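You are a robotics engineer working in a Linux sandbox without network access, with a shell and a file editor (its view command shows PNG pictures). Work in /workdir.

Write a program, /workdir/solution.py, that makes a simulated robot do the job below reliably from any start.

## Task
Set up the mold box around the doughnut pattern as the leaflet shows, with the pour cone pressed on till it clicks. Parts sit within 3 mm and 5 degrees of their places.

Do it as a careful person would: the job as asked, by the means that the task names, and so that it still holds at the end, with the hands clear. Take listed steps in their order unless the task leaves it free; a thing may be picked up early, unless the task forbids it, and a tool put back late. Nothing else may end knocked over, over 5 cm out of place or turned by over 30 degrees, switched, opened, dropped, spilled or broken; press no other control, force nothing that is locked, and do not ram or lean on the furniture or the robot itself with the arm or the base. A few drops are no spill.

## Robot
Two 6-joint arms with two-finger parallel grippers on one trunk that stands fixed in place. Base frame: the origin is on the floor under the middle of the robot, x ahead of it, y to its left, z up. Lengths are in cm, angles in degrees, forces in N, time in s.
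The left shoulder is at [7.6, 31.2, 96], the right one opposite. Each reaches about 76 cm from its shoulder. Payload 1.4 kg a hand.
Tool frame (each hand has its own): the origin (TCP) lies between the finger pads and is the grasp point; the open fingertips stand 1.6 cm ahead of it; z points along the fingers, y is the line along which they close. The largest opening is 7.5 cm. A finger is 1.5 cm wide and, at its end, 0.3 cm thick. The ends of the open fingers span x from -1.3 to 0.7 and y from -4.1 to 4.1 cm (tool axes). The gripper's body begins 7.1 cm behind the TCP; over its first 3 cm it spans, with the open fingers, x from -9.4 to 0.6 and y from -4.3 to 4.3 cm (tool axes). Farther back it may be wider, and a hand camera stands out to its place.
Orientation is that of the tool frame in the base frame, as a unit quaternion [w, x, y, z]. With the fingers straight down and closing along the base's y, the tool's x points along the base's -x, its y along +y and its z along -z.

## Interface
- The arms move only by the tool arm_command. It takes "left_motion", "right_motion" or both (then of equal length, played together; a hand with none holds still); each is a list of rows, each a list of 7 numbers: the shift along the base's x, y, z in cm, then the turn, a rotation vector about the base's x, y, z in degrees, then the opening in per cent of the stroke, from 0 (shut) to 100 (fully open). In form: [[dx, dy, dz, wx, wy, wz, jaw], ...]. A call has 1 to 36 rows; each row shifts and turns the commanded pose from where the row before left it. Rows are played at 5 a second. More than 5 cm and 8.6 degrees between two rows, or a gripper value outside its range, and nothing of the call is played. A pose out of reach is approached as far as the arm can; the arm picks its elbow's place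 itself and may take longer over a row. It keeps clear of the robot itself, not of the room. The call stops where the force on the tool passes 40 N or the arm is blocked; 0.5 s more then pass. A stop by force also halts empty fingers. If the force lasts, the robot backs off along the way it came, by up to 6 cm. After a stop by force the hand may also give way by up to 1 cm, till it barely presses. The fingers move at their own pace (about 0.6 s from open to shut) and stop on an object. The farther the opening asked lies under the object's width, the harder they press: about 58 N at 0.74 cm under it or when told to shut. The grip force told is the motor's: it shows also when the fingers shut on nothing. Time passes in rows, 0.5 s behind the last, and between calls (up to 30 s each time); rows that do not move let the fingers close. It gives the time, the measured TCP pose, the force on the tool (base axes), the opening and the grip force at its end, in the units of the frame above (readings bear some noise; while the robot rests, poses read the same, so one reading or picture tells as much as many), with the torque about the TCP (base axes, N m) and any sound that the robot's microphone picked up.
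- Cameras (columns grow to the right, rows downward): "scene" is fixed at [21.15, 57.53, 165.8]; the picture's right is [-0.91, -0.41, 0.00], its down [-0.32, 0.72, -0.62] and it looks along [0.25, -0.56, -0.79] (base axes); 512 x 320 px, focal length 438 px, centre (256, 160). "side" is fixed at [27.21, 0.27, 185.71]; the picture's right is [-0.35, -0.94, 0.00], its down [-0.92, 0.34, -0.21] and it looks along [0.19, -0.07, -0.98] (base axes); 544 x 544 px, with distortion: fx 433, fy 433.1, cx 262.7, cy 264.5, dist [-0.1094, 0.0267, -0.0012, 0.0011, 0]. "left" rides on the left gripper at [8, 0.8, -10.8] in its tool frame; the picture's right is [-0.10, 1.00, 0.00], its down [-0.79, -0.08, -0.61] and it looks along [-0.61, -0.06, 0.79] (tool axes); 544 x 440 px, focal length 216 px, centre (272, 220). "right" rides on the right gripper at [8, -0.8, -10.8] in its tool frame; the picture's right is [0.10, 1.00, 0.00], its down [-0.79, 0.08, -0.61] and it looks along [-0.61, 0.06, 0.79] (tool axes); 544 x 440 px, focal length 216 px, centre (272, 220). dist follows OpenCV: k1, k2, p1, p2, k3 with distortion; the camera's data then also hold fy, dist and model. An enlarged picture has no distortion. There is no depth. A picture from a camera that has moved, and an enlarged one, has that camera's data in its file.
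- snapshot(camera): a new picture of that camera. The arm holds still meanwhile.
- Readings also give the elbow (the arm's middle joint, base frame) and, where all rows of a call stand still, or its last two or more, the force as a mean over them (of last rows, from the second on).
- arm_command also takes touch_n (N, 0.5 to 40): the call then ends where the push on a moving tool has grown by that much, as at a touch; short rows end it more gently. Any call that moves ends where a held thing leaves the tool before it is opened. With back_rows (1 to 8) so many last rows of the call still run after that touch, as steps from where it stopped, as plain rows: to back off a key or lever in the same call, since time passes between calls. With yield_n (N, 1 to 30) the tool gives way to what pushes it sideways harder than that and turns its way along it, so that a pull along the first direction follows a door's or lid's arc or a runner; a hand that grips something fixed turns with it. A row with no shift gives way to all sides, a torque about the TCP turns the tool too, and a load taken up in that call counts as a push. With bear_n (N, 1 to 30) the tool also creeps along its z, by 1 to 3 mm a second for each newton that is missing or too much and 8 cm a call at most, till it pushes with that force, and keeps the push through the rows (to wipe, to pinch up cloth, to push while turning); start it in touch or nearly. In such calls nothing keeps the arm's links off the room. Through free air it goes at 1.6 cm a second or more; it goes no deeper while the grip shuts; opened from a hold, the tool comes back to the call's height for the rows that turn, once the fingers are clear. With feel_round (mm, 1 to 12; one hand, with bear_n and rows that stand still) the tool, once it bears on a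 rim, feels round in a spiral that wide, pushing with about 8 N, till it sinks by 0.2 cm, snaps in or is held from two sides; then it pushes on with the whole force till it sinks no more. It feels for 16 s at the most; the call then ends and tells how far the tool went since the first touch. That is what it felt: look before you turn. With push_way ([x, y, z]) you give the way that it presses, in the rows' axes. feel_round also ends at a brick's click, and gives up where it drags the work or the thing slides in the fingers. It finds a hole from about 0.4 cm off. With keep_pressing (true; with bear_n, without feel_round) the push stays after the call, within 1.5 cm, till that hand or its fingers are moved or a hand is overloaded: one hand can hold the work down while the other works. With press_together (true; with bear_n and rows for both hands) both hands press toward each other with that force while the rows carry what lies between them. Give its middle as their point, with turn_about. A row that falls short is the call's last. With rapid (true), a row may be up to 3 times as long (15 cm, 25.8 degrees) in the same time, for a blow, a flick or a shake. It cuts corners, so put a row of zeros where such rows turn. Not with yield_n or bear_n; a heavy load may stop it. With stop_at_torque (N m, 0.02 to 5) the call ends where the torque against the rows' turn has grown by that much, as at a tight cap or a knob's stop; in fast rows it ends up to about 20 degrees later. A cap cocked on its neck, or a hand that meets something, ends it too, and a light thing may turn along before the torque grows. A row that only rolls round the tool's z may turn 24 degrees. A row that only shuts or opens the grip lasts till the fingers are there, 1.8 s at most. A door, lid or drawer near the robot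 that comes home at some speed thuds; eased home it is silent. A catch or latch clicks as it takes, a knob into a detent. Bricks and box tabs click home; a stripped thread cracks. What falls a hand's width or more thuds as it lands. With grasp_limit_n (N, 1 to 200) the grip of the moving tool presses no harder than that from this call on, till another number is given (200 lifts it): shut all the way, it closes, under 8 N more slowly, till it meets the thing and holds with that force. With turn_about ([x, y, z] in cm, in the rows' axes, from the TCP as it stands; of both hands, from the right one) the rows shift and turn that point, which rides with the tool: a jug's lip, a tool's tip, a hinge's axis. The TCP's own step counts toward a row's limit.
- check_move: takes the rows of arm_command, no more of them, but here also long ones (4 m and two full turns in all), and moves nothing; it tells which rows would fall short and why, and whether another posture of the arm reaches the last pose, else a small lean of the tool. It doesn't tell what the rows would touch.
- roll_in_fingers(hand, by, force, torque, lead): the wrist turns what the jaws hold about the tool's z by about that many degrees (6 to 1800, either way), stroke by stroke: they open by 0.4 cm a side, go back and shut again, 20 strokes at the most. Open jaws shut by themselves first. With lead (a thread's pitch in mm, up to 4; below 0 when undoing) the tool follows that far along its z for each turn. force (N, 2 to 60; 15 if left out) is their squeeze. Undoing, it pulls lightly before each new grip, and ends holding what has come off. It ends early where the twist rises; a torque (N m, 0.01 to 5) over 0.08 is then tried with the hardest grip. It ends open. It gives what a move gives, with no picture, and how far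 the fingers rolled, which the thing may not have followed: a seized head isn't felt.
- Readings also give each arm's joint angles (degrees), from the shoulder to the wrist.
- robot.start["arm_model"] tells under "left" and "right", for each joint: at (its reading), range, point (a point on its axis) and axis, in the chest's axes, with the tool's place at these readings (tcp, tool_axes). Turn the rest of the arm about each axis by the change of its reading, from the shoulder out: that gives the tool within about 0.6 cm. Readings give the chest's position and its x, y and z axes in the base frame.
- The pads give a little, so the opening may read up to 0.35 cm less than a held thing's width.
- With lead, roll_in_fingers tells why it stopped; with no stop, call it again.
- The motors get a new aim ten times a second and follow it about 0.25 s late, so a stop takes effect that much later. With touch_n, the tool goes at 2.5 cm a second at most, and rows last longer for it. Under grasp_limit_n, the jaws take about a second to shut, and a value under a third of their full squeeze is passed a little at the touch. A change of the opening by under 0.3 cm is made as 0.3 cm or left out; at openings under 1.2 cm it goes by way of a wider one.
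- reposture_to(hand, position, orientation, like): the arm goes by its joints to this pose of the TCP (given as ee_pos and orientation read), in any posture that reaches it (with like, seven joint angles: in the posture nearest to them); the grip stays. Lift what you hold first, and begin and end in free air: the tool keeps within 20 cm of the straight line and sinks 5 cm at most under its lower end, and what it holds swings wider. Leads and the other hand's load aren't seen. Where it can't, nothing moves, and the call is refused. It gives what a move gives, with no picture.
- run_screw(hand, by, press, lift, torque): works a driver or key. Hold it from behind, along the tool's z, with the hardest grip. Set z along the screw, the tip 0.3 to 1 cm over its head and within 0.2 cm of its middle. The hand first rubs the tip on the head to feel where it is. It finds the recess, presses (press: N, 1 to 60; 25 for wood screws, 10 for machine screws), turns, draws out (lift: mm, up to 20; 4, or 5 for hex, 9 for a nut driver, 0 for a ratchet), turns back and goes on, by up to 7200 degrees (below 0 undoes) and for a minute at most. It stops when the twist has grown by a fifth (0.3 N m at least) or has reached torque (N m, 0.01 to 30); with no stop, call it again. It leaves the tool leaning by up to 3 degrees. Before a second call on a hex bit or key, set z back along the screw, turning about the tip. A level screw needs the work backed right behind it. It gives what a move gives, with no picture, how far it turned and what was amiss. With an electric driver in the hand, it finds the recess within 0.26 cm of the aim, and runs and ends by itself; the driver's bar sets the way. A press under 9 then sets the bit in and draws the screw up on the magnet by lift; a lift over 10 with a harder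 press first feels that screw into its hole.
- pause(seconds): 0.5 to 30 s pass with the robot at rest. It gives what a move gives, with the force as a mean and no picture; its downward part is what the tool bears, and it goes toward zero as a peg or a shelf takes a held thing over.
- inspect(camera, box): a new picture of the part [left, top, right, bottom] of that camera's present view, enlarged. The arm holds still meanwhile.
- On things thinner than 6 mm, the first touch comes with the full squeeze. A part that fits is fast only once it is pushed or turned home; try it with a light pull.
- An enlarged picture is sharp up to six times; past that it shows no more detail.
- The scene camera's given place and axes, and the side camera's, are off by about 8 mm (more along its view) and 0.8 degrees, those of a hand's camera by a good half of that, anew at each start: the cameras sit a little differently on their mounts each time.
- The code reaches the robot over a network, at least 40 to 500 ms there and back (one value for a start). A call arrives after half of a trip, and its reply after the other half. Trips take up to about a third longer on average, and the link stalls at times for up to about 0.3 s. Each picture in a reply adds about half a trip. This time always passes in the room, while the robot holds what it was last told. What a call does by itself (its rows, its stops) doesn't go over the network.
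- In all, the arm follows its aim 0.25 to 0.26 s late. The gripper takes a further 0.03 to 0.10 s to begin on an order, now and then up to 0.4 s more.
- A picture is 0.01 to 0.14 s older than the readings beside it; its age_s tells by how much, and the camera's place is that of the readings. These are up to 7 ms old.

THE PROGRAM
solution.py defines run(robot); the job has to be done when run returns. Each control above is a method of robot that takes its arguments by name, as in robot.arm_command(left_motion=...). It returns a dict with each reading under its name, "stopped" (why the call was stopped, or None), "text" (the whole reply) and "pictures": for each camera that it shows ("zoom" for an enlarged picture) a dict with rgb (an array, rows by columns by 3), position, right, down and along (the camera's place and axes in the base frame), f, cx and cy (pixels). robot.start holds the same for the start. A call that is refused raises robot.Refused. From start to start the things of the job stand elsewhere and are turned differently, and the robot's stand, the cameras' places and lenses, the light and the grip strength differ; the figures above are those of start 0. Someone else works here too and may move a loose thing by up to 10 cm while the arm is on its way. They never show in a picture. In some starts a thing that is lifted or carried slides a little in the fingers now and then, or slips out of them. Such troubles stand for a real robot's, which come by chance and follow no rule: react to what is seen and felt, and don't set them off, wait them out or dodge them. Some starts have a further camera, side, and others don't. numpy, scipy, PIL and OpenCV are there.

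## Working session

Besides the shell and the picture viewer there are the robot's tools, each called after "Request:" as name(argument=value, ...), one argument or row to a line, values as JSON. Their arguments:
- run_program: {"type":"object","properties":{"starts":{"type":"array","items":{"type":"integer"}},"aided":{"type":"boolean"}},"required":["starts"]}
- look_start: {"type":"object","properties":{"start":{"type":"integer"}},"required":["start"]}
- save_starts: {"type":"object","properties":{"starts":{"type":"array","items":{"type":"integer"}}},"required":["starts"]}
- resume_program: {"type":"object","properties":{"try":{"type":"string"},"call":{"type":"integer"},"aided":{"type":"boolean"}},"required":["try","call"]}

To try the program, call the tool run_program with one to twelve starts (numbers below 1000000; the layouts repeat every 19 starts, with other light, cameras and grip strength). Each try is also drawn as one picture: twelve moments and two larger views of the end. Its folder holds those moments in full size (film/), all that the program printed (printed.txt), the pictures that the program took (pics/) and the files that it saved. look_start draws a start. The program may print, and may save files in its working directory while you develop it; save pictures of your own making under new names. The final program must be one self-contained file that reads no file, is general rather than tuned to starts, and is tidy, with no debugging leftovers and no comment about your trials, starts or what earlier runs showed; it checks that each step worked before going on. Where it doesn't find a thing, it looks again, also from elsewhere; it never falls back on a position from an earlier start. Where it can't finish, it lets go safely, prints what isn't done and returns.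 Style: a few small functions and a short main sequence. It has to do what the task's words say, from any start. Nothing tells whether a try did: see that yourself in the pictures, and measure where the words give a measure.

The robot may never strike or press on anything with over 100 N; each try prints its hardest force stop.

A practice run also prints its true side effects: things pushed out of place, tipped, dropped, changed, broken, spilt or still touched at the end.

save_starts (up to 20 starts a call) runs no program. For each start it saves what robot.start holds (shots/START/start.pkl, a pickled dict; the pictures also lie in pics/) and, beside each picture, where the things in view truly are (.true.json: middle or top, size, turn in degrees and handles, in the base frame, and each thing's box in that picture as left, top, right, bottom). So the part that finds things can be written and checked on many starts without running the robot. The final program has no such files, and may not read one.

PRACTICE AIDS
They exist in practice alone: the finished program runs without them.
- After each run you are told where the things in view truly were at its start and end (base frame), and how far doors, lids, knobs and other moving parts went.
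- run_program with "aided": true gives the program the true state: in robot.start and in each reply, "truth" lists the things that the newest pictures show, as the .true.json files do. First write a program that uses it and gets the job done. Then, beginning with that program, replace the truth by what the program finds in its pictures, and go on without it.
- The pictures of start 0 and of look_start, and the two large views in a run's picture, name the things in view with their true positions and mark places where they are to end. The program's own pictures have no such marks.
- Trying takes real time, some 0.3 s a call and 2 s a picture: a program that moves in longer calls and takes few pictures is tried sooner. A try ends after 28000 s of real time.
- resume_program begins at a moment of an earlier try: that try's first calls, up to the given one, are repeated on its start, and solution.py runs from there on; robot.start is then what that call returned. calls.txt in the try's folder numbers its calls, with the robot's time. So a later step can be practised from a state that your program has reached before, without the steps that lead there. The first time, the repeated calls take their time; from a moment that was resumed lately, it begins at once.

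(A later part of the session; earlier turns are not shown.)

```bash
cd /workdir; ls runs | tail -20; cat runs/068_start119/log.txt | tail -80 | cut -c1-220
```

```text
062_start114
062_start115
062_start116
063_start116
064_start116
065_start116
066_start116
067_start116
068_start117
068_start118
068_start119
068_start120
068_start121
068_start122
068_start123
068_start124
068_start125
068_start126
068_start127
068_start128
  seen (array([-0.04,  0.1 , -0.05]), '0.89')
    align set_in 0.3 [ 0.   0.1 -0.1 -0.1  0.1  0.1]
    align take_aim 0.12 [ 0.1  0.1 -0.   0.1  0.  -0. ]
  entered [-0.22  0.22  0.26] True
  letgo z 74.81
  seated (array([ 0.  , -0.07,  0.  ]), '0.93')
#271 post l0.3 t50 a0 h-45>3 [ 48. -15.]>[55.  4.]
  seen (array([-0.17, -0.21,  0.14]), '0.90')
  seen (array([ 0.03, -0.01,  0.1 ]), '0.91')
    align set_in 0.3 [ 0.1 -0.1  0.2 -0.3  0.  -0.2]
    align take_aim 0.12 [ 0.   0.  -0.   0.1  0.  -0.1]
  entered [-0.08  0.3   0.55] True
  letgo z 74.70
  seated (array([0.  , 0.02, 0.01]), '0.90')
#304 post r1.2 t40 a0 h64>3 [62. -5.]>[44. -8.]
  seen (array([-0.1 ,  0.12,  0.08]), '0.69')
  seen (array([0.  , 0.04, 0.02]), '0.69')
    align set_in 0.3 [ 0.1  0.1 -0.1  0.2 -0.2  0. ]
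    align take_aim 0.12 [ 0.1  0.   0.  -0.  -0.1 -0. ]
  entered [-0.11  0.25  0.57] True
  letgo z 74.84
  seated (array([ 0.01, -0.01,  0.07]), '0.92')
#336 post l0.7 t55 a0 h-35>3 [ 47. -28.]>[43.  4.]
    align sighting 0.3 False
  seen (array([-0.16, -0.61,  0.83]), '0.86')
    align sighting 0.3 False
  seen (array([ 0.02, -0.09,  0.08]), '0.86')
    align set_in 0.3 [ 0.3 -0.1  0.6 -0.1 -0.3 -0.4]
    align take_aim 0.12 [0.1 0.  0.  0.2 0.  0.1]
  entered [0.02 0.25 0.67] True
  letgo z 74.79
  seated (array([-0.  ,  0.03, -0.06]), '0.93')
#372 panel l0.7 t25 a0 h-11>-87 [57. 14.]>[55. -2.]
  seen (array([ 0.15, -0.22, -0.1 ]), '0.91')
  seen (array([ 0.02, -0.02, -0.11]), '0.91')
    align set_in 0.3 [-0.3  0.1 -0.2  0.3  0.  -0.1]
    align take_aim 0.12 [ 0.1  0.1 -0.   0.  -0.1  0.1]
  entered [0.11 0.71 4.23] False
    align take_aim 0.12 [-0.  0. -0. -0.  0.  0.]
  entered [0.32 0.8  4.75] False
    align take_aim 0.12 [ 0. -0.  0. -0. -0.  0.]
  entered [0.35 1.13 4.86] False
    align take_aim 0.12 [-0.  -0.1  0.  -0.1  0.   0. ]
  entered [0.71 1.73 5.32] False
    align take_aim 0.12 [ 0.   0.1  0.   0.  -0.  -0. ]
  entered [0.97 1.71 5.02] False
    align take_aim 0.12 [-0.  -0.1  0.  -0.  -0.  -0. ]
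  entered [-0.05  0.75  4.83] False
    align take_aim 0.12 [ 0.   0.1 -0.   0.   0.   0.1]
  entered [0.22 0.61 4.72] False
  letgo z 76.18
  seated (array([ 0.01, -0.02, -0.  ]), '0.99')
#471 panel l0.5 t25 a0 h-11>3 [58. 18.]>[50. -8.]
  seen (array([ 0.11, -0.17, -0.06]), '0.92')
  seen (array([-0.  ,  0.03, -0.03]), '0.90')
    align set_in 0.3 [-0.1  0.  -0.2  0.3  0.2  0.1]
    align take_aim 0.12 [ 0.1 -0.  -0.   0.  -0.1 -0.2]
  entered [-0.18  0.05  4.47] True
  letgo z 76.18
  seated (array([ 0.01, -0.03,  0.06]), '0.82')
#510 panel l0.4 t25 a0 h-11>3 [58. 21.]>[49.  4.]
  seen (array([ 0.12, -0.24, -0.12]), '0.91')
  seen (array([ 0.04, -0.05, -0.1 ]), '0.90')
    align set_in 0.3 [-0.1  0.  -0.1  0.2 -0.  -0.1]
    align take_aim 0.12 [ 0.1  0.1 -0.   0.1 -0.1  0. ]
  entered [-0.28  0.27  4.77] True
  letgo z 76.31
  seated (array([0.01, 0.03, 0.08]), '0.81')
#542 panel l0.4 t25 a0 h-11>-87 [59. 25.]>[43. -2.]
    align sighting 0.3 False
  seen (array([ 0.07, -0.34, -0.14]), '0.88')
    align sighting 0.3 False
  seen (array([ 0.  ,  0.06, -0.02]), '0.89')
    align set_in 0.3 [-0.2  0.4 -0.3  0.6  0.2  0.4]
    align take_aim 0.12 [ 0.1 -0.1  0.1 -0.1 -0.2 -0.1]
  entered [-0.36 -0.36  4.65] True
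  letgo z 76.10
  seated (array([0.02, 0.03, 0.07]), '0.95')
  merits [0.92, 0.89, 0.89, 0.73]
survey 0 10 []
```

```bash
cd /workdir/dev; cat src/10_geometry.py src/40_arm.py src/80_handling.py src/90_main.py
```

```text
"""Sets up the mold box: doughnut, pour cone, four corner posts, four panels.

Everything is measured with the hand cameras, by fitting the parts' outlines to the pictures.
The base plate doubles as the target against which each arm is calibrated. The tight fits are
entered edge first, so that the soft wrist can slide them home. Units: cm, degrees, N.
"""
import itertools
from collections import namedtuple

import cv2
import numpy as np
from numpy.linalg import inv, norm
from scipy.optimize import least_squares
from scipy.spatial import ConvexHull
from scipy.spatial.transform import Rotation

X, Y, Z = np.eye(3)
TABLE = 74.0                    # height given to the table; the calibration absorbs any difference
PLATE_TOP = 2.2
SOCKET = np.array([-1.035, 1.035])
SOCKET_DEPTH = 1.4
SOCKET_OFFSET = 6.0
PIN_SHOULDER = 1.8
PIN_TIP = 2.75
RACK_FLOOR = 0.5
RACK_TOP = 1.7
RACK_PITCH = 3.6
HEIGHT = {"doughnut": 1.8, "cone": 3.6, "post": 7.0, "panel": 5.6}
PANEL_THICKNESS = 0.5


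class Trouble(Exception):
    """A step did not work out."""


# ---------------------------------------------------------------- poses (4 x 4 matrices)

def pose(place=(0, 0, 0), turn=(0, 0, 0)):
    """Pose from a place and a rotation vector."""
    frame = np.eye(4)
    frame[:3, :3] = cv2.Rodrigues(np.radians(np.array(turn, float)))[0]
    frame[:3, 3] = place
    return frame


def apply(frame, points):
    return np.asarray(points, float) @ frame[:3, :3].T + frame[:3, 3]


def change(start, end):
    """Shift and rotation vector, in the outer axes, that take one pose to another."""
    turn = Rotation.from_matrix(end[:3, :3] @ start[:3, :3].T).as_rotvec(degrees=True)
    return np.r_[end[:3, 3] - start[:3, 3], turn]


def changed(frame, step):
    """Inverse of change()."""
    result = pose(turn=step[3:]) @ frame
    result[:3, 3] = frame[:3, 3] + step[:3]
    return result


def between(start, end, count):
    """So many poses that lead evenly from one pose up to and including another."""
    return [changed(start, change(start, end) * (k + 1) / count) for k in range(count)]


def raised(frame, height):
    return pose(Z * height) @ frame


def backed(tool, distance):
    """The tool drawn back from what is between its fingers, as steeply upward as they allow."""
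    across = tool[:3, 1]
    way = Z - across * across[2] if abs(across[2]) < 0.9 else -tool[:3, 2]
    return pose(way / norm(way) * distance) @ tool


def yaw_of(frame):
    return np.degrees(np.arctan2(frame[1, 0], frame[0, 0]))


def tilt_of(frame):
    return np.degrees(np.arccos(np.clip(frame[2, 2], -1, 1)))


def tool_pose(place, heading, tilt):
    """Fingers down, swung forward by tilt, toward the given compass heading."""
    return pose(place, Z * heading) @ pose(turn=Y * (180 - tilt))


# ---------------------------------------------------------------- arms

LINKS = [(0 * Z, Z), (2 * X, Y), (26.4 * Z, Y), (25.2 * Z, Y), (7.39 * Z, X), (0 * Z, Z)]
TCP = np.array([4.43, 0, 16.62])
STRETCH = 51.4                                   # shoulder to wrist with the elbow almost straight
JOINT_RANGE = np.array([[-140, -85, 0, -72, -84, -115], [140, 115, 158, 100, 84, 115]])
JOINT_STIFFNESS = np.repeat([560, 28], 3)        # N cm per degree
STROKE = 7.5
TRUNK_FRONT = 9.3                                # how far ahead of the shoulders the hands stay
HEADROOM = 13.5                                  # over the table, for crossing it


def chain(base, angles):
    """The frames of the six joints and of the tool."""
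    frames = [pose(base)]
    for (offset, axis), angle in zip(LINKS, angles):
        frames.append(frames[-1] @ pose(offset, axis * angle))
    return frames[1:] + [frames[-1] @ pose(TCP)]


def joints(base, tool):
    """Joint angles for a tool pose, and the stretch that it asks for.

    A pose that is too far away is drawn in toward the shoulder, keeping height and orientation.
    """
    wrist = apply(tool, -TCP) - base
    swing = np.degrees(np.arctan2(wrist[1], wrist[0]))
    axes = (pose(turn=-Z * swing) @ tool)[:3, :3]
    pitch, side, roll = Rotation.from_matrix(axes).as_euler("YXZ")
    out = np.hypot(*wrist[:2]) - 2 - 7.39 * np.sin(pitch)
    up = wrist[2] - 7.39 * np.cos(pitch)
    stretch = np.hypot(out, up)
    length = np.clip(stretch, 5, STRETCH)
    rise = np.arccos(np.clip(up / length, -1, 1))
    shoulder = rise - np.arccos((26.4 ** 2 + length ** 2 - 25.2 ** 2) / (2 * 26.4 * length))
    elbow = np.arccos((length ** 2 - 26.4 ** 2 - 25.2 ** 2) / (2 * 26.4 * 25.2))
    bend = pitch % (2 * np.pi) - shoulder - elbow
    return np.r_[swing, np.degrees([shoulder, elbow, bend, side, roll])], stretch


class Arm:
    """One arm with its camera. Poses are true ones, unless they are called readings or aims."""

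    def __init__(self, robot, side):
        self.robot, self.side = robot, side
        self.base = np.r_[robot.start["arm_model"][side]["point"][0][:2], 0] \
            + robot.start["chest position"]
        self.errors = np.zeros(15)           # joint offsets, camera mount, shift of the base
        self.sightings = []                  # pairs of reading and true camera pose
        self.tcp_seen = None                 # the TCP in camera axes, as the fingertips show it
        self.trim = np.eye(4)                # what the last look at the plate left unexplained
        self.sag = np.zeros(6)
        self.grey = None
        self.jaw = STROKE
        self.clicked = False
        self.held = None                     # the part in the fingers, posed in the tool's frame
        self.note(robot.start)
        self.aim = self.reading
        self.mount = inv(self.reading) @ camera_of(robot.start["pictures"][side])

    def note(self, reply):
        w, x, y, z = reply[self.side + "_orientation"]
        self.reading = pose(reply[self.side + "_ee_pos"],
                            Rotation.from_quat([x, y, z, w]).as_rotvec(degrees=True))
        self.gap = reply[self.side + "_finger_gap"]
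        self.force = reply[self.side + "_ft_force"]
        self.reply = reply

    def modelled(self, reading, errors):
        return chain(self.base + errors[12:], joints(self.base, reading)[0] + errors[:6])[-1]

    def lens(self, errors):
        return self.mount @ pose(errors[6:9], errors[9:12])

    @property
    def tool(self):
        return self.trim @ self.modelled(self.reading, self.errors)

    @property
    def load(self):
        return [Thing(self.held.kind, self.tool @ self.held.pose)] if self.held else []

    def carrying(self, frame):
        """The tool pose that gives the held part this pose."""
        return frame @ inv(self.held.pose)

    def angles(self, tool):
        """The joint readings at which the tool truly has this pose, and the stretch."""
        angles, stretch = joints(self.base + self.errors[12:], inv(self.trim) @ tool)
        return angles - self.errors[:6], stretch

    def slack(self, tool):
        """How much farther the arm could stretch at this pose; negative if it is out of reach."""
        angles, stretch = self.angles(tool)
        spare = np.minimum(angles - JOINT_RANGE[0], JOINT_RANGE[1] - angles)[[0, 1, 3, 4, 5]]
        rear = apply(tool, REAR_POINTS)[:, 0].min() - self.base[0] - self.errors[12]
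        return min(STRETCH - stretch, stretch - 14, spare.min() / 3, 2 * (rear - TRUNK_FRONT))

    def aim_for(self, tool, push=None, offset=0):
        """The command that brings the tool to a pose, where its load pushes with this force."""
        angles = self.angles(tool)[0] + self.sag + offset
        if push is not None:
            *frames, end = chain(self.base, angles)
            tip = apply(end, self.held.place if self.held else 0 * Z)
            torques = [np.cross(tip - frame[:3, 3], push) @ frame[:3, :3] @ axis
                       for frame, (_, axis) in zip(frames, LINKS)]
            angles = angles + torques / JOINT_STIFFNESS
        return chain(self.base, np.clip(angles, JOINT_RANGE[0] - 1.5, JOINT_RANGE[1] + 1.5))[-1]

    def send(self, aims, pace=3.0, rest=1, **options):
        """Plays straight stretches through the aims, at pace cm a row."""
        rows = []
        for aim in aims:
            step = change(self.aim, aim)
            count = int(max(norm(step[:3]) / pace, norm(step[3:]) / min(7.5, 2 + 2 * pace))) + 1
            rows += [[*(step / count)]] * count
            self.aim = aim
        rows = [[*map(float, row), 100 * self.jaw / STROKE] for row in rows + [[0] * 6] * rest]
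        for first in range(0, len(rows), 36):
            self.note(self.robot.arm_command(**{self.side + "_motion": rows[first:first + 36]},
                                             **options))
            text = self.reply["text"]
            self.clicked |= "snap" in text or "click" in text
            halted = self.reply["stopped"] or "out of reach" in text
            if halted:
                self.aim = self.reading
            if self.held and ("left the tool" in text or self.gap < 0.4 * width(self.held)):
                kind, self.held = self.held.kind, None
                raise Trouble("the %s slipped out of the fingers" % kind)
            if halted:
                return False
        return True

    def move(self, *tools, pace=3.0):
        """Goes through the poses in straight lines, as far as they are within reach."""
        aims, here = [], self.tool
        for tool in tools:
            step = change(here, tool)
            count = int(max(norm(step[:3]) / pace, norm(step[3:]) / 7)) + 1
            aims += [self.aim_for(changed(here, step * (k + 1) / count)) for k in range(count)]
            here = tool
        return self.send(aims, pace * 1.3)

    def travel(self, tool):
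        """Goes up, across by the joints and down, so that hand and load pass over everything.

        The robot's aim drifts from the sum of the rows; at rest in free air, the reading tells it.
        """
        points = np.vstack([hand_points(self.jaw)] + ([self.held.corners()] if self.held else []))

        def lifted(frame):
            return raised(frame, max(0, TABLE + HEADROOM - apply(frame, points)[:, 2].min()))

        self.sag = np.zeros(6)
        first, last = (self.angles(lifted(end))[0] for end in (self.tool, tool))
        count = int(np.abs(last - first).max() / 12) + 2
        way = [lifted(self.trim @ chain(self.base + self.errors[12:], angles + self.errors[:6])[-1])
               for angles in np.linspace(first, last, count)]
        if not self.move(*way, tool):
            raise Trouble("the %s arm was stopped on its way" % self.side)
        self.shiver([tool] * 12, 0.7, fade=True)
        self.aim = between(self.aim, self.reading, 2)[0]

    def shiver(self, tools, size, fade=False, pushes=None):
        """Goes through the poses, one a row, shaking every joint so that friction can't hold it."""
        aims, pushes = [], [None] * len(tools) if pushes is None else pushes
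        for k, (tool, push) in enumerate(zip(tools, pushes)):
            swing = size * (-1) ** k * (1 - (k + 1) / len(tools) if fade else 1)
            aims.append(self.aim_for(tool, push, swing * np.array([0.6, 0.6, 0.8, 1, 1, 1.5])))
        return self.send(aims + [self.aim_for(tools[-1], pushes[-1])], pace=4)

    def guide(self, *stages, size=0.3):
        """Leads the held part through stages of (rows, its pose, the force it pushes with)."""
        tools, pushes = [], []
        for (_, start, before), (rows, end, after) in zip(stages, stages[1:]):
            tools += [self.carrying(frame) for frame in between(start, end, rows)]
            pushes += list(np.linspace(before, after, rows + 1)[1:])
        return self.shiver(tools, size, pushes=pushes)

    def settle(self, tool, within=0.08):
        """Comes to rest at a pose in free air, learning how far the joints sag below their aims."""
        for _ in range(3):
            self.shiver([tool] * 12, 0.7, fade=True)
            short = np.clip(self.angles(tool)[0] - self.angles(self.tool)[0], -0.6, 0.6)
            self.sag = np.clip(self.sag + 0.8 * short, -2.5, 2.5)
            if norm(change(self.tool, tool)[:3]) < within:
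                break

    def grip(self, opening, force=200):
        self.jaw = opening
        self.send([], rest=2, grasp_limit_n=force)

    def look(self):
        data = self.robot.snapshot(camera=self.side)["pictures"][self.side]
        self.reading = camera_of(data) @ inv(self.mount)
        return self.picture(data, self.reading)

    def picture(self, data, reading):
        tool = self.trim @ self.modelled(reading, self.errors)
        grey = self.grey if self.grey is not None else np.median(data["rgb"][:190], axis=(0, 1))
        return Picture(data, tool @ self.lens(self.errors), grey, gripper(tool, self.gap))

    def zoom(self, picture, points, margin=12):
        """An enlarged picture of the part of this look's picture that holds the points."""
        pixels = np.clip(picture.project(points), 0, picture.size)
        low, high = pixels.min(0) - margin, pixels.max(0) + margin
        half = picture.size / 2 * np.clip(((high - low) / picture.size).max(), 0.2, 0.9)
        middle = np.clip((low + high) / 2, half, picture.size - half)
        area = [int(v) for v in np.r_[middle - half, middle + half]]
        data = self.robot.inspect(camera=self.side, box=area)["pictures"]["zoom"]
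        return Picture(data, picture.camera, self.grey, picture.hand)

    def fingers(self):
        return gripper(self.tool, self.gap)

    def see_fingertips(self, picture):
        """Measures where the TCP truly lies before the camera."""
        tips, roots = ([Solid(solid.corners + Y * side * self.gap / 2) for side in (1, -1)
                        for solid in finger(side)[part]] for part in (slice(2), slice(2, 4)))
        tips = Thing("fingertips", self.tool, tips)
        zoom = self.zoom(picture, tips.corners(), 25)
        tips = best_fit(zoom, tips, [0.6] * 3 + [0.4] * 3, [Thing("palm", tips.pose, roots)])
        tips = fit(zoom, tips, [0.3] * 6, [Thing("palm", tips.pose, roots)], span=8)
        if tips.support > 0.45:
            self.tcp_seen = apply(inv(picture.camera), tips.place)

    def calibrate(self):
        """Fits joint offsets, camera mount and base shift to the looks at plate and fingertips."""
        likely = np.r_[5, [2.5] * 5, [0.35] * 3, [0.4] * 3, 2.5, 2.5, 1.2]

        def misfit(errors):
            gaps = [change(self.modelled(reading, errors), camera @ inv(self.lens(errors)))
                    / np.repeat([0.12, 0.25], 3) for reading, camera in self.sightings]
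            if self.tcp_seen is not None:
                gaps.append((inv(self.lens(errors))[:3, 3] - self.tcp_seen) / 0.05)
            return np.concatenate(gaps + [errors / likely])

        self.errors = least_squares(misfit, self.errors, method="lm", ftol=1e-4).x
        self.trim = np.eye(4)


# ---------------------------------------------------------------- choosing and taking parts

SQUEEZE = {"doughnut": 5, "cone": 200, "post": 200, "panel": 200}
< truncated lines 336-344 >
...        "panel": [(90 * X, range(0, 180, 45))]}
ON_EDGE = [pose(turn=Z * angle) @ pose([11, y, 2], Y * 105) @ pose(-Z * HEIGHT["doughnut"] / 2)
           for angle in (0, 90, 180, 270) for y in (-3, 0, 3)]    # the doughnut, beside the plate


def all_holds(bench, kind, rough=False):
    return [(arm, cost + 1.5 * sum(arm is used and norm(change(grip, old)) < 8
                                   for used, old in bench.tried), grip)
            for arm in bench.arms for cost, grip in grips(kind, rough)]


def choose(bench, kind):
    """The part for the farthest free seat, picked so that the rest can be set too, and its plan.

    A part that has come to rest on the plate is in the way, so it goes first.
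    """
    parts, holds = [part for part in bench.loose if part.kind == kind], all_holds(bench, kind)
    if not parts:
        raise Trouble("no %s was found" % kind)
    stray = next((part for part in parts if bench.on_plate(part)), None)
    parts = [stray] if stray else parts
    takings = [stances(holds, kind, part.pose, STRAIGHT, bench.obstacles(part)) for part in parts]
    settings = [stances(holds, kind, seat, entries(kind), bench.obstacles(stray))
                for seat in bench.free_seats(kind)]
    plans = [[best_transfer(holds, taking, setting) for taking in takings] for setting in settings]
    first = min(itertools.permutations(range(len(parts))), key=lambda order: sum(
        min(25 - 2 * turn, row[k].cost) for turn, (row, k) in enumerate(zip(plans, order))))[0]
    part, plan = parts[first], plans[0][first]
    if plan.cost > min(stance[0] for stance in settings[0]) + 4:
        plan = min([plan, *relays(bench, part, holds, settings[0])], key=lambda each: each.cost)
    if plan.cost == np.inf:
        raise Trouble("the %s is out of reach" % kind)
    return part, plan


def lowest(part):
    return part.corners()[:, 2].min()


def on_table(part):
    return raised(part.pose, TABLE - lowest(part))


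def roomy(bench, part, spots):
    """Those of the poses at which a part is clear of everything else."""
    points = surface(part.shape, 0.5)
    return [spot for spot in spots
            if clearance(apply(raised(spot, 2), points), bench.obstacles(part)) > 0.6]


def resting_places(bench, part):
    """Poses in which a part can be left, in the rack or on bare table, or be tipped over."""
    rests = [(115 * Y, range(0, 360, 30))] if upturned(part) else RESTS[part.kind]
    spots = [on_table(Thing(part.kind, pose([x, y, 0], Z * yaw) @ pose(turn=turn)
                            @ pose(-Z * HEIGHT[part.kind] / 2)))
             for x, y in bench.vacated + [part.middle[:2]] for turn, yaws in rests for yaw in yaws]
    if part.kind == "panel":
        spots += [bench.rack.pose @ slot for slot in RACK_SLOTS]
    if part.kind == "doughnut" and upturned(part):
        spots = [bench.plate.pose @ spot for spot in ON_EDGE]
    return roomy(bench, part, spots)


def relays(bench, part, holds, settings):
    """Plans to shift a part to a resting place from which it can go to its seat."""
    kind, obstacles = part.kind, bench.obstacles(part)
    rough = all_holds(bench, kind, rough=True)
    skews = (0, 8, -8) if kind in ("post", "panel") else (0,)
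    if kind == "post" and 45 < tilt_of(part.pose) < 135:
        skews = (0, 15, -15, 30, -30, 45, -45, 58, -58)
    takings = stances(rough, kind, part.pose, STRAIGHT, obstacles, skews)
    rough, takings = ([each for each, taking in zip(table, takings) if taking[0] < np.inf]
                      for table in (rough, takings))
    for spot in resting_places(bench, part) if rough else []:
        plan = best_transfer(rough, takings, stances(rough, kind, spot, STRAIGHT, obstacles))
        if plan.cost < np.inf:
            onward = best_transfer(holds, stances(holds, kind, spot, STRAIGHT, obstacles), settings)
            yield plan._replace(cost=plan.cost + 1 + min(onward.cost, 12))


def sighting(bench, arm, part, spread):
    """A part as the hand's camera shows it from where it is now, or None.

    A loose part on the plate is only reached for if the plate is where it was, too.
    """
    picture, stray = arm.look(), part in bench.loose and bench.on_plate(part)
    if not bench.align(arm, picture) and stray and not bench.align(arm, picture, 0.9):
        return None
    hiding = bench.screens(part) + picture.hand
    seen = best_fit(arm.zoom(picture, part.corners(), 35), part, spread, hiding, pose(part.middle))
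    return seen if seen.support > 0.45 else None


def opening_for(tool, narrow, obstacles):
    """The opening that leaves the fingers the most room, both to a part so wide and to the rest."""
    def room(margin):
        points = apply(tool, hand_points(narrow + 2 * margin))
        return min(margin, clearance(points, obstacles) + 0.3)

    return min(STROKE, narrow + 2 * max(np.arange(0.9, 1.8, 0.2), key=room))


def approach(bench, arm, part, grip):
    """Brings the open fingers around a part, measuring it anew on the way."""
    tool, narrow = part.pose @ grip, width(Thing(part.kind, inv(grip)))
    rise = (part.corners() - apply(tool, 1.6 * Z)) @ (backed(tool, 1) - tool)[:3, 3]
    arm.trim, arm.jaw = np.eye(4), opening_for(tool, narrow, bench.obstacles(part))
    bench.come_to(arm, backed(tool, rise.max() + 2.5), part)
    for _ in range(2):
        seen = sighting(bench, arm, part, [0.6, 0.6, 0.5, 1.2, 1.2, 8])
        if seen is None:
            bench.loose.remove(part)
            raise Trouble("the %s is not where it was" % part.kind)
        arm.trim = raised(arm.trim, part.middle[2] - seen.middle[2])
        part.pose = slid(part, seen).pose
        arm.settle(backed(part.pose @ grip, rise.max() + 1.5), 0.2)
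    arm.move(part.pose @ grip, pace=1.0)
    arm.shiver([part.pose @ grip] * 8, 0.5, fade=True)


def take(bench, part, plan):
    """Picks a part up."""
    arm, grip, reach = plan.arm, plan.grip, inv(part.pose) @ plan.start @ plan.grip
    bench.park(bench.partner(arm))
    approach(bench, arm, part, reach)
    miss = change(np.eye(4), inv(arm.tool) @ part.pose @ reach)
    if norm(miss[:3]) > 1.2:
        raise Trouble("the fingers did not get to the %s" % part.kind)
    held = Thing(part.kind, changed(np.eye(4), miss * [1, 0, 1, 0, 1, 0]) @ inv(grip))
    bench.loose.remove(part)
    arm.grip(0, SQUEEZE[part.kind])
    if not 0.6 * width(held) < arm.gap < width(held) + (0.3 if plan.stages else 0.6):
        raise Trouble("the grasp missed the %s" % part.kind)
    bench.vacated.append(part.middle[:2])
    arm.held = held
    arm.move(backed(arm.tool, 2.5), pace=0.8)


def see_held(arm, picture):
    """Measures how the part lies in the fingers, where it may have slid or swung."""
    guess, fits = arm.load[0], []
    zoom = arm.zoom(picture, guess.corners(), 35)
    for swing in (0, 10, -10, 22, -22):
        swung = guess.moved(arm.tool @ pose(turn=Y * swing) @ inv(arm.tool))
        fits.append(best_fit(zoom, swung, [0.5, 0.05, 0.5, 0.3, 5, 0.3], picture.hand, arm.tool))
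        if fits[-1].support > 0.72:
            break
    seen = max(fits, key=lambda found: found.support - 0.05 * (found is not fits[0]))
    if seen.support > 0.5:
        arm.held.pose = inv(arm.tool) @ seen.pose


# ---------------------------------------------------------------- setting parts

def offset_from(arm, frame):
    return apply(inv(frame), arm.load[0].place)


def take_aim(bench, arm, frame):
    """Holds the part at a pose, and measures the plate and the part from there."""
    arm.move(arm.carrying(frame))
    arm.settle(arm.carrying(frame), 0.15)
    picture = arm.look()
    bench.align(arm, picture, 0.12) or bench.align(arm, picture, 0.4)
    see_held(arm, picture)


def enter(arm, seat, stages):
    """Leads the held part through the stages; gives the last one in the base frame."""
    stages = [(rows, seat @ frame, seat[:3, :3] @ push) for rows, frame, push in stages]
    arm.move(arm.carrying(stages[0][1]))
    arm.settle(arm.carrying(stages[0][1]))
    arm.guide(*stages, size=0.4)
    return stages[-1]


def lower(arm, stage, goal, force):
    """Lowers the held part from a stage to a pose, step by step; tells whether it has followed.

    A part that is caught on its way either holds the hand back or swings against a rising force.
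    """
    frames = between(stage[1], goal, int(norm(change(stage[1], goal)[:3]) / 1.3) + 1)
    for frame in frames:
        arm.guide(stage, stage := (7, frame, -Z * force))
        resisted = frame is not frames[-1] and arm.force[2] > force + 2.5
        if resisted or arm.load[0].place[2] > frame[2, 3] + 0.7:
            return False
    return True


def click_home(arm, seat):
    """Presses the cone down, harder each time, till it clicks."""
    for force in (10, 15, 20, 26, 32, 38):
        if not arm.clicked:
            arm.guide((0, seat, -Z * (force - 6)), (4, seat, -Z * force), size=0.2)
    return arm.clicked


def let_go(arm):
    """Eases off, opens the fingers and draws the hand clear."""
    arm.shiver([arm.tool] * 5, 0.3, fade=True)
    arm.held = None
    arm.grip(min(STROKE, arm.gap + 1.5))
    arm.move(backed(arm.tool, 4), pace=1.0)


def roll_over(arm, spot):
    """Draws the doughnut on edge over the plate's rim, which swings it icing up in the fingers."""
    way = -spot[:3, 2] * [1, 1, 0]
    arm.guide((0, spot, 0 * Z), (8, pose(1.5 * way) @ spot, 2 * way),
              (22, pose(6.2 * way) @ spot, way - Z))


def put_down(bench, arm, spot, askew=np.eye(4)):
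    """Leaves the held part at a resting place. If it comes askew, it lands on a corner."""
    part = Thing(arm.held.kind, spot)
    spot = raised(spot @ askew, lowest(part) - lowest(Thing(part.kind, spot @ askew)))
    bench.come_to(arm, arm.carrying(raised(spot, 3)))
    take_aim(bench, arm, raised(spot, 2))
    arm.settle(arm.carrying(raised(spot, 2)))
    lower(arm, (0, raised(spot, 2), 0 * Z), spot, 2)
    if part.kind == "doughnut" and upturned(part):
        roll_over(arm, spot)
    let_go(arm)
    if upturned(part):
        bench.survey()
    else:
        bench.loose.append(part)


def send_home(arm, seat, stage, last):
    """Takes the held part on down from the last stage of its entry; tells whether it got home."""
    kind = arm.held.kind
    if (np.abs(offset_from(arm, seat)) > STARTED[kind]).any():
        return False
    if not lower(arm, stage, seat @ last, PUSH[kind]):
        return False
    return click_home(arm, seat) if kind == "cone" else offset_from(arm, seat @ last)[2] < 0.5


def set_in(bench, arm, seat, stages, last):
    """Brings the held part into its seat and lets go of it; each new attempt is a little aside."""
    above, signs = raised(seat @ stages[0][1], 1.3), np.zeros(3)
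    arm.travel(raised(arm.carrying(above), 2) @ pose(-3 * Z))
    picture = arm.look()
    if not (bench.align(arm, picture) or bench.align(arm, picture, 0.9)):
        raise Trouble("the base plate is not where it was")
    for aside in ASIDES:
        take_aim(bench, arm, above)
        if arm.slack(arm.carrying(seat @ last)) < -1:
            raise Trouble("the %s has swung too far in the fingers" % arm.held.kind)
        arm.clicked = False
        stage = enter(arm, seat @ pose(signs * [*aside, 0]), stages)
        signs = signs if signs.any() else -np.sign(offset_from(arm, seat))
        if send_home(arm, seat, stage, last):
            return let_go(arm)
        arm.move(raised(arm.tool, max(1.2, above[2, 3] - arm.load[0].place[2] - 1)), pace=0.5)
    raise Trouble("the %s did not go in" % arm.held.kind)


def check_seated(bench, arm, part):
    """Looks whether a part has stayed in its seat. For the cone, the click has told."""
    if part.kind != "cone":
        seen = sighting(bench, arm, part, [0.25, 0.25, 0.5, 0.7, 0.7, 1])
        clear = seen and (part.kind != "panel" or seen.support > 0.72)
        if not clear or norm(seen.middle - part.middle) > 0.4:
            raise Trouble("the %s was not seen in its seat" % part.kind)


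def advance(bench, kind):
    """Moves one part of a kind to its seat, or at least to where it can be taken better."""
    part, plan = choose(bench, kind)
    bench.tried.append((plan.arm, plan.grip))
    take(bench, part, plan)
    if plan.stages:
        set_in(bench, plan.arm, plan.goal, plan.stages, plan.last)
        check_seated(bench, plan.arm, Thing(kind, plan.goal))
        bench.mounted.append(Thing(kind, plan.goal))
        bench.tried = []
    else:
        put_down(bench, plan.arm, plan.goal)


def put_back(bench, arm):
    """Leaves the held part at the handiest resting place; failing that, askew on bare table."""
    part, middle = arm.load[0], pose(arm.held.middle)
    arm.move(raised(arm.tool, 2), pace=0.6)
    bare = roomy(bench, part, [pose([x, y, TABLE], Z * yaw)
                               for x, y in bench.vacated for yaw in range(0, 180, 30)])
    options = [(bare, swing) for swing in (0, 10, -10, 20, -20, 30, -30)]
    for spots, swing in [(resting_places(bench, part), 0)] + options:
        grip = inv(middle @ pose(turn=Y * swing) @ inv(middle) @ arm.held.pose)
        rated = [stances([(arm, 0, grip)], part.kind, spot, STRAIGHT, bench.obstacles())[0]
                 for spot in spots]
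        cost, spot, *_ = min(rated, key=lambda stance: stance[0], default=(np.inf, None))
        if cost < np.inf:
            return put_down(bench, arm, spot, grip @ arm.held.pose)
    raise Trouble("there is no place to leave the %s" % part.kind)


def withdraw(bench, arm):
    """Sets down whatever is still in the fingers, right below them, and parks the arm."""
    for part in arm.load:
        lower(arm, (0, part.pose, 0 * Z), on_table(part), 1)
    if arm.jaw == 0:
        let_go(arm)
    bench.park(arm)


# ---------------------------------------------------------------- the job

ROUNDS = 10                      # how often to look afresh, after a setback or to check the result
ATTEMPTS = 8                     # how often to pick parts up for one seat


def worked(step, *arguments):
    """Runs a step and tells whether it went through."""
    try:
        step(*arguments)
    except Trouble as trouble:
        print("Setback: %s." % trouble)
        return False
    return True


def assemble(bench):
    while bench.wanting() and len(bench.tried) < ATTEMPTS:
        advance(bench, bench.wanting()[0])


def clear_hands(bench):
    for arm in sorted(bench.arms, key=lambda arm: arm.tool[2, 3]):
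        if arm.held:
            worked(put_back, bench, arm)
        worked(withdraw, bench, arm) or worked(withdraw, bench, arm)


def run(robot):
    bench = Bench(robot)
    for _ in range(ROUNDS):
        surveyed = worked(bench.survey)
        if not bench.wanting() or len(bench.tried) >= ATTEMPTS:
            break
        if surveyed:
            worked(assemble, bench)
        clear_hands(bench)
    clear_hands(bench)
    left = ", ".join(bench.wanting())
    print("Not done. Still to be set: %s." % left if left else "The mold box is set up.")
```

```bash
cd /workdir/dev; cat src/60_planning.py src/70_bench.py
```

```text
# ---------------------------------------------------------------- ways into the seats

Plan = namedtuple("Plan", "cost arm grip start goal stages last")
STRAIGHT = [(0, [], np.eye(4))]                  # the way to a place in the open
RACK_SLOTS = [pose([0, RACK_PITCH * k, RACK_FLOOR]) for k in (-1.5, -0.5, 0.5, 1.5)]


def seats(kind):
    """Where parts of a kind belong, in the plate's frame."""
    if kind == "post":
        return [pose([SOCKET_OFFSET * i, SOCKET_OFFSET * j, -SOCKET_DEPTH]) for i, j in CORNERS]
    if kind == "panel":
        return [pose(turn=Z * angle) @ pose(Y * SOCKET_OFFSET) for angle in (0, 90, 180, 270)]
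    return [pose(Z * (PIN_SHOULDER if kind == "cone" else 0))]


def corner_first(i, j):
    """Stages that dip one corner of a post into its socket, slide it home and right the post."""
    def leaning(lean, inset, depth):
        corner = np.array([i, j, 0])
        return pose(corner * (1.03 - inset) + Z * (SOCKET_DEPTH - depth),
                    np.cross(Z, corner) * lean) @ pose(-corner)

    down = 5 if i > 0 else 1.5
    return [(0, leaning(11, 0.35, -0.7), (0, 0, 0)),
            (6, leaning(11, 0.35, 0.4), (0, 0, -1.5)),
            (6, leaning(11, 0.3, 0.45), (0, 2.5 * j, -2)),
            (6, leaning(11, 0, 0.5), (2 * i, 2 * j, -down)),
            (12, leaning(0, 0, 0.6), (2 * i, 2 * j, -0.9 * down))]


def edge_first(side, rest):
    """Stages that rub one lower edge of a panel into the slots, then right it to a lean of rest."""
    def leaning(lean, inset, depth):
        return pose([0, side * (0.31 - inset), HEIGHT["panel"] - depth],
                    -X * side * lean) @ pose(-Y * side * PANEL_THICKNESS / 2)

    return [(0, leaning(17, 0.4, -0.6), (0, 0, 0)),
            (5, leaning(17, 0.4, 0.1), (0, 0, -0.3)),
            (5, leaning(17, 0.4, 0.2), (0, 0, -2.2)),
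            (12, leaning(17, 0, 0.2), (0, 1.2 * side, -2.8)),
            (8, leaning(17, 0.4, 0.2), (0, -0.6 * side, -3)),
            (12, leaning(17, 0, 0.3), (0, 1.4 * side, -3.2)),
            (14, leaning(rest, 0.06, 0.55), (0, 0.4 * side, -3.5))]


def entries(kind):
    """Ways into a seat, in its frame: (cost, stages of rows, pose and push, pose to let go at).

    A panel whose slots are almost out of reach is let go while it still leans toward the hand.
    """
    if kind == "post":
        return [(0 if i > 0 else 4, corner_first(i, j), np.eye(4)) for i, j in CORNERS]
    if kind == "panel":
        leaning = [(rest, edge_first(side, rest)) for side in (1, -1) for rest in (4, 8, 12)]
        return [(0, edge_first(side, 0), np.eye(4)) for side in (1, -1)] + [
            (1 + rest / 3, stages, stages[-1][1] @ pose(-Z * 5 / rest)) for rest, stages in leaning]
    return [(0, [(0, pose(Z * (3.2 if kind == "doughnut" else 1.4)), (0, 0, 0)),
                 (12, pose(Z * 0.4), (0, 0, 0))], np.eye(4))]


# ---------------------------------------------------------------- planning grasps

def clearance(points, obstacles):
    points = points[points[:, 2] < max(points[:, 2].min() + 0.1, TABLE + 10)]
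    gaps = [points[:, 2].min() - TABLE, 2]
    for thing in obstacles:
        near = points[norm(points[:, :2] - thing.middle[:2], axis=1) < thing.radius + 2]
        if len(near):
            gaps.append(thing.distance(near).min())
    return min(gaps)


def grip_at(point, tilt, bite):
    """A tool pose whose fingers hold a point that lies bite cm ahead of the TCP."""
    return tool_pose(point, 0, tilt) @ pose(-Z * bite)


def grips(kind, rough=False):
    """Ways to hold a part: (cost, tool pose in the part's frame).

    The costlier ones are for a part that lies on its side. Rough ones only serve to shift it.
    """
    height, bite, best = {"doughnut": (1.0, 1.15, 20), "cone": (2.9, 0.6, 20),
                          "post": (5.2, 0.0, 50), "panel": (4.4, 0.0, 25)}[kind]
    ways = [(abs(tilt - best) / 30 + abs(along) / 4, grip_at([along, 0, height], tilt, bite))
            for tilt in range(10, 75, 5)
            for along in ((-3.6, -2.4, -1.2, 0, 1.2) if kind == "panel" else (0,))]
    if kind == "post":
        ways += [(1, grip_at(Z * height, tilt, 1.0)) for tilt in range(55, 75, 5)
                 for height in (5.2, 5.8)]
    if kind == "post" and rough:
        ways += [(1, grip_at(Z * 3.5, tilt, 1.0)) for tilt in (90, 100, 110, 120, 128, 135)]
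        ways += [(2, pose(turn=Z * yaw) @ grip_at(Z * 5.2, tilt, 0.6))
                 for tilt in range(40, 70, 5) for yaw in (30, 45, 60)]
    if kind == "doughnut" and rough:
        ways += [(1, grip_at(Z * 0.85, tilt, 1.0)) for tilt in (135, 140, 145, 150, 210, 215, 220)]
    if kind == "cone" and rough:
        ways += [(1, grip_at(Z * height, tilt, 0.7)) for tilt in range(50, 320, 10)
                 for height in (0.7, 2.9)]
        ways += [(2, pose(Z * 1.8, X * 90) @ grip_at(0 * Z, 0, 0.7))]
    if kind == "panel":
        ways += [(2 + abs(tilt) / 20, pose([along, 0, HEIGHT[kind] / 2], X * roll)
                  @ grip_at(0 * Z, tilt, 1.2 + 0.01 * abs(tilt)))
                 for tilt in range(-30, 40, 10) for along in (-2, 0, 2) for roll in (90, -90)]
    return ways


def turned(kind, frame, flips):
    """The poses of a part that can't be told apart from this one."""
    step = {"post": 90, "panel": 180}.get(kind, 15)
    frames = [frame]
    if flips and kind in ("post", "panel"):
        frames.append(frame @ pose(Z * HEIGHT[kind], Y * 180))
    return [each @ pose(turn=Z * angle) for each in frames for angle in range(0, 360, step)]


def strain(arm, tools, opening, obstacles):
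    """How awkward it is for the arm to take all these poses; infinite if it can't."""
    if tools[0][2, 2] > 0.3 or arm.slack(tools[0]) < 0.2:
        return np.inf
    slack = min(arm.slack(tool) for tool in tools + [backed(tools[-1], 2)])
    if slack < 0.2:
        return np.inf
    room = min(clearance(apply(tool, hand_points(opening)), obstacles) for tool in tools)
    if room <= 0.1:
        return np.inf
    twist = np.abs(arm.angles(tools[0])[0][4:]).sum() / 200
    return twist + 2.5 * ramp(slack, 3, 0) ** 2 + 3 * ramp(room, 1.3, 0) ** 2


def stances(holds, kind, frame, ways, obstacles, skews=(0,)):
    """For each hold (arm, cost, grip), the best (cost, part's pose, stages, last pose) at a place.

    With skews, the fingers may come at an angle and turn the part straight as they shut.
    """
    table, middle, free = [], Thing(kind, frame).middle, ways is STRAIGHT
    frames = [(abs(skew) / 12, each) for skew in skews
              for each in turned(kind, pose(middle, Z * skew) @ pose(-middle) @ frame, flips=free)]
    for arm, cost, grip in holds:
        opening = width(Thing(kind, inv(grip))) + (1.8 if free else 1)
        rated = []
        for (skew, seat), (extra, stages, last) in itertools.product(frames, ways):
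            tools = [seat @ each @ grip for each in [last] + [stage[1] for stage in stages[1::-1]]]
            effort = strain(arm, tools, opening + skew, obstacles)
            rated.append((cost / 2 + skew + extra + effort, seat, stages, last))
        table.append(min(rated, key=lambda stance: stance[0]))
    return table


def best_transfer(holds, takings, settings):
    """The cheapest plan from the tables of stances at its two ends."""
    return min((Plan(taking[0] + setting[0], arm, grip, taking[1], *setting[1:])
                for (arm, _, grip), taking, setting in zip(holds, takings, settings)),
               key=lambda plan: plan.cost)


# ---------------------------------------------------------------- the bench

VIEWS = [([40, 8, 99], -5, 18), ([44, 6, 97], -25, 28), ([46, 16, 97], -70, 25),
         ([43, 24, 101], 0, 30), ([40, 36, 102], -20, 12), ([35, 24, 101], 0, 3)]
DETOURS = [((0, 0, 0), 0), ((0, 0, 0), 0), ((7, 2, -3), -12), ((-3, -4, 0), 12)]
PARKING = ([29, 41, 101], -55, 15)
LOOKS = {"post": ("post", (0.5, 3.5, 6.5), 0.4, 0.55),   # colour, the heights at which it shows on
         "cone": ("cone", (2, 3.4), 0.7, 0.77),          # a standing part, radius, and the merit
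         "doughnut": ("icing", (1.4,), 1.5, 0.55),       # that sets the part apart from others
         "panel": ("panel", (), 1.5, 0.5)}


def mirrored(arm, view):
    """A view, given for the left arm, as a tool pose of either arm."""
    (x, y, z), heading, tilt = view
    side = np.sign(arm.base[1])
    return tool_pose([x, y * side, z], heading * side, tilt)


class Bench:
    """What is known of the things on the table. The plate, as last surveyed, fixes the frame."""

    def __init__(self, robot):
        self.arms = [Arm(robot, side) for side in ("left", "right")]
        self.surveys = 0
        self.plate = Thing("plate", pose(Z * TABLE))
        self.rack = Thing("rack", pose(Z * TABLE))
        self.loose = [Thing("panel", self.rack.pose @ slot) for slot in RACK_SLOTS]  # yet to be set
        self.mounted = []                    # parts in their seats
        self.clutter = []                    # other things to keep clear of
        self.vacated = []                    # places on the table that parts were taken from
        self.tried = []                      # arms and grips that have not brought this step home

    def things(self, but=None):
        fixed = [Thing("pin", self.plate.pose), self.rack, *self.mounted]
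        return [thing for thing in fixed + self.loose + self.clutter if thing is not but]

    def obstacles(self, but=None):
        return self.things(but) + [Thing("slab", self.plate.pose)]

    def screens(self, but=None):
        """The things that may hide others in a picture."""
        return [thing for thing in self.things(but) if thing.kind != "clutter"] \
            + [Thing("slab", raised(self.plate.pose, -0.2))]

    def free_seats(self, kind):
        """The seats of a kind that are still empty, farthest first."""
        free = [seat for seat in self.plate.pose @ seats(kind) if not any(
            part.kind == kind and norm(part.place - seat[:3, 3]) < 1 for part in self.mounted)]
        return sorted(free, key=lambda seat: -seat[0, 3])

    def wanting(self):
        """The kinds of the parts that are still to be set, in the leaflet's order."""
        return [kind for kind in HEIGHT for _ in self.free_seats(kind)]

    def park(self, arm):
        if norm(change(arm.tool, mirrored(arm, PARKING))) > 8:
            arm.trim = np.eye(4)
            arm.travel(mirrored(arm, PARKING))

    def partner(self, arm):
        return self.arms[self.arms[0] is arm]

    def come_to(self, arm, tool, but=None):
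        """Brings the hand to a pose. Where things stand close by, it first stops above them."""
        points = np.vstack([hand_points(arm.jaw)] + [apply(inv(arm.tool), part.corners())
                                                     for part in arm.load])
        above = tool
        while clearance(apply(above, points), self.obstacles(but)) < 1.2:
            above = raised(above, 1)
        arm.travel(above)
        if above is not tool:
            arm.settle(above, 0.2)
            self.align(arm, arm.look())
            arm.move(tool, pace=1.0)

    def sight(self, arm, picture):
        """Uses a picture from afar to calibrate the arm against the plate."""
        shift = None
        if arm.sightings:
            shift = self.locate(picture, [0.5] * 3 + [1.5] * 3, 12, picture.camera)
        elif seen := find_plate(picture, self.plate, self.mounted):
            arm.grey = table_grey(picture, seen)
            if not self.partner(arm).sightings:
                flat = pose([*seen.place[:2], TABLE + PLATE_TOP], Z * yaw_of(seen.pose))
                self.plate, *self.mounted = (thing.moved(flat @ inv(self.plate.pose))
                                             for thing in [self.plate, *self.mounted])
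            shift = self.plate.pose @ inv(seen.pose)
        if shift is not None:
            if arm.tcp_seen is None:
                arm.see_fingertips(picture)
            arm.sightings.append((arm.reading, shift @ picture.camera))
            arm.calibrate()

    def views(self, arm):
        """Poses to look from: high over the table, then, once the plate is known, low before it.

        The high ones differ from survey to survey, so that nothing stays hidden.
        """
        shift, turn = DETOURS[self.surveys % len(DETOURS)]
        for place, heading, tilt in VIEWS:
            view = mirrored(arm, (np.add(place, shift), heading + turn, tilt))
            yield view if arm.slack(view) > 0 else mirrored(arm, (place, heading, tilt))
        if arm.sightings:
            way = self.plate.place - arm.base
            for swing, tilt in ((-30, 40), (30, 25)):
                view = tool_pose(self.plate.place - 5 * way / norm(way) + 13 * Z,
                                 np.degrees(np.arctan2(way[1], way[0])) + swing, tilt)
                if arm.slack(view) > 0:
                    yield view

    def survey(self):
        """Looks the table over with both hands: which parts are still to be set, and where."""
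        pictures = []
        for arm in self.arms:
            arm.trim, arm.sightings = np.eye(4), []
        for arm in self.arms:
            self.park(self.partner(arm))
            arm.jaw, looks = STROKE, []
            for view in self.views(arm):
                arm.travel(view)
                arm.settle(view)
                picture = arm.look()
                looks.append((picture.data, arm.reading))
                self.sight(arm, picture)
            pictures += [arm.picture(*look) for look in looks]
        self.surveys += 1
        if min(len(arm.sightings) for arm in self.arms) < 3:
            raise Trouble("the base plate was not found")
        racked = [part for part in self.loose if part.kind == "panel" and tilt_of(part.pose) < 1]
        self.loose, self.clutter = [], []
        self.mounted = [part for part in self.mounted if part.kind != "panel"
                        or confirm(part, pictures, self.screens(part), 0.3)[0] > 0.6]
        if racked:
            self.find_rack(pictures, racked)
        for kind in LOOKS:
            self.find_parts(pictures, kind)
        self.clutter = detect_clutter(pictures, self.obstacles())

    def find_rack(self, pictures, panels):
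        """Finds the rack by the row of panels that it should still hold."""
        row = pose(np.mean([panel.place for panel in panels], 0), Z * yaw_of(self.rack.pose))
        shape = [Solid(apply(inv(row), panel.corners())) for panel in panels]
        known = self.things(self.rack)
        rated = [confirm(Thing("panels", pose([x, y, row[2, 3]], Z * yaw_of(row)), shape),
                         pictures, known, 1.25, range(-80, 90, 20))
                 for x, y in [row[:2, 3], *blobs(pictures, "panel", (3, 5.5), 3, known, 5)]]
        rows = [found.pose @ pose(Y * RACK_PITCH * k) for k in (-1, 0, 1)
                for _, found in sorted(rated, key=lambda pair: -pair[0])[:2]]
        rated = [confirm(Thing("panels", frame, shape), pictures, known, 0.5) for frame in rows]
        merit, found = max(rated, key=lambda pair: pair[0], default=(0, None))
        if merit > 0.45:
            self.rack = self.rack.moved(found.pose @ inv(row))
            self.loose += [panel.moved(found.pose @ inv(row)) for panel in panels]

    def missing(self, kind):
        return len(self.free_seats(kind)) - sum(part.kind == kind for part in self.loose)

    def standing(self, pictures, kind):
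        """What may be parts of a kind that stand on the table, as (merit, part)."""
        colour, heights, size, _ = LOOKS[kind]
        yaws, count = ((0, 30, 60), 14) if kind == "post" else ((0,), 5)
        guesses = [Thing(kind, pose([x, y, TABLE]))
                   for x, y in blobs(pictures, colour, heights, size, self.things(), count)]
        rated = [confirm(each, pictures, self.screens(), 0.5 + size / 4, yaws) for each in guesses]
        return [(merit, part) for merit, part in rated if self.level(part) == 0]

    def strayed(self, pictures, kind):
        """What may be parts of a kind that have fallen or are at their seats, as (merit, part)."""
        size, known, free = LOOKS[kind][2] + 0.4, self.things(), self.free_seats(kind)
        places = [(x, y, TABLE + height) for height in (1, 3.2)
                  for x, y in blobs(pictures, kind, (height,), size, known, self.missing(kind) + 3)]
        places += [apply(seat, Z * 1.3 * HEIGHT[kind]) for seat in free]
        guesses = [hunt(kind, np.array(place), pictures, known) for place in places]
        guesses += [polished(guess, pictures, self.screens()) for guess in guesses]
        guesses = [rested(guess, self.level(guess)) for guess in guesses] \
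            + [guess for guess in guesses if kind == "post" and self.on_plate(guess)] \
            + [Thing(kind, self.rack.pose @ slot) for slot in RACK_SLOTS if kind == "panel"]
        return [confirm(guess, pictures, self.screens()) for guess in guesses] + [
            confirm(Thing(kind, raised(seat, lift)), pictures, self.screens(), 0.3)
            for seat in free for lift in (np.arange(0, 5.5, 0.7) if kind == "panel" else (0,))]

    def weighed(self, pictures, merit, part):
        """A find, with less merit if it is far away, or a doughnut that shows no icing."""
        if part.kind == "doughnut":
            part = oriented(part, pictures, self.screens())
            merit -= 0.3 * upturned(part)
        return merit - 0.3 * ramp(norm(part.middle - self.plate.place), 45, 60), part

    def adopt(self, pictures, finds, enough):
        """Takes the best of these finds for the missing parts; some may turn out to be seated."""
        rated = [self.weighed(pictures, *find) for find in finds]
        for merit, part in sorted(rated, key=lambda pair: -pair[0]):
            kind = part.kind
            new = all(other.distance(part.middle) > 0.6
                      for other in self.loose + self.mounted if other.kind == kind)
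            if merit > enough and new and self.missing(kind) > 0:
                upright = kind != "cone" and abs(part.pose[2, 2]) > 0.98 and not upturned(part)
                homes = [Thing(kind, seat) for seat in self.free_seats(kind) if upright]
                homes = [home for home in homes if norm(home.middle - part.middle) < 0.5]
                self.mounted += homes
                self.loose += [] if homes else [part]

    def find_parts(self, pictures, kind):
        """Finds the parts of a kind that are not accounted for."""
        standing = self.standing(pictures, kind) if kind != "panel" and self.missing(kind) else []
        if kind != "cone":                       # a fallen cone may pass for a standing one
            self.adopt(pictures, standing, 0.75)
        if self.missing(kind) > 0:
            self.adopt(pictures, standing + self.strayed(pictures, kind), LOOKS[kind][3])

    def on_plate(self, part):
        return Thing("slab", self.plate.pose).distance([*part.middle[:2], TABLE + 0.5]) < 0

    def level(self, part):
        """The height over the table of what a part most likely rests on."""
        if self.rack.distance([*part.middle[:2], TABLE + 0.5]) < 0:
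            return RACK_FLOOR if part.kind == "panel" and abs(part.pose[2, 2]) > 0.9 else RACK_TOP
        return PLATE_TOP * self.on_plate(part)

    def locate(self, picture, spread, span, pivot):
        """How the camera's believed pose must move for the plate and its parts to fit."""
        riders = [part for part in self.mounted if part.kind != "doughnut"]
        hiding = [thing for thing in self.screens() if thing not in riders and thing.kind != "slab"]
        hiding += picture.hand + [part for arm in self.arms for part in arm.load]
        seen = fit(picture, self.plate, spread, hiding, span, pivot, riders)
        if seen.support > (0.7 if riders else 0.8) and seen.count > 50:
            return self.plate.pose @ inv(seen.pose)
        return None

    def align(self, arm, picture, doubt=0.3):
        """Uses a picture from near the plate to trim the arm's idea of where its hand is."""
        span = max(8, 4 * doubt * picture.focal / norm(picture.eye - self.plate.place))
        shift = self.locate(picture, [doubt] * 3 + [2.5 * doubt] * 3, span, arm.tool)
        if shift is not None:
            arm.trim, picture.camera = shift @ arm.trim, shift @ picture.camera
            picture.hand = arm.fingers()
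        return shift is not None
```

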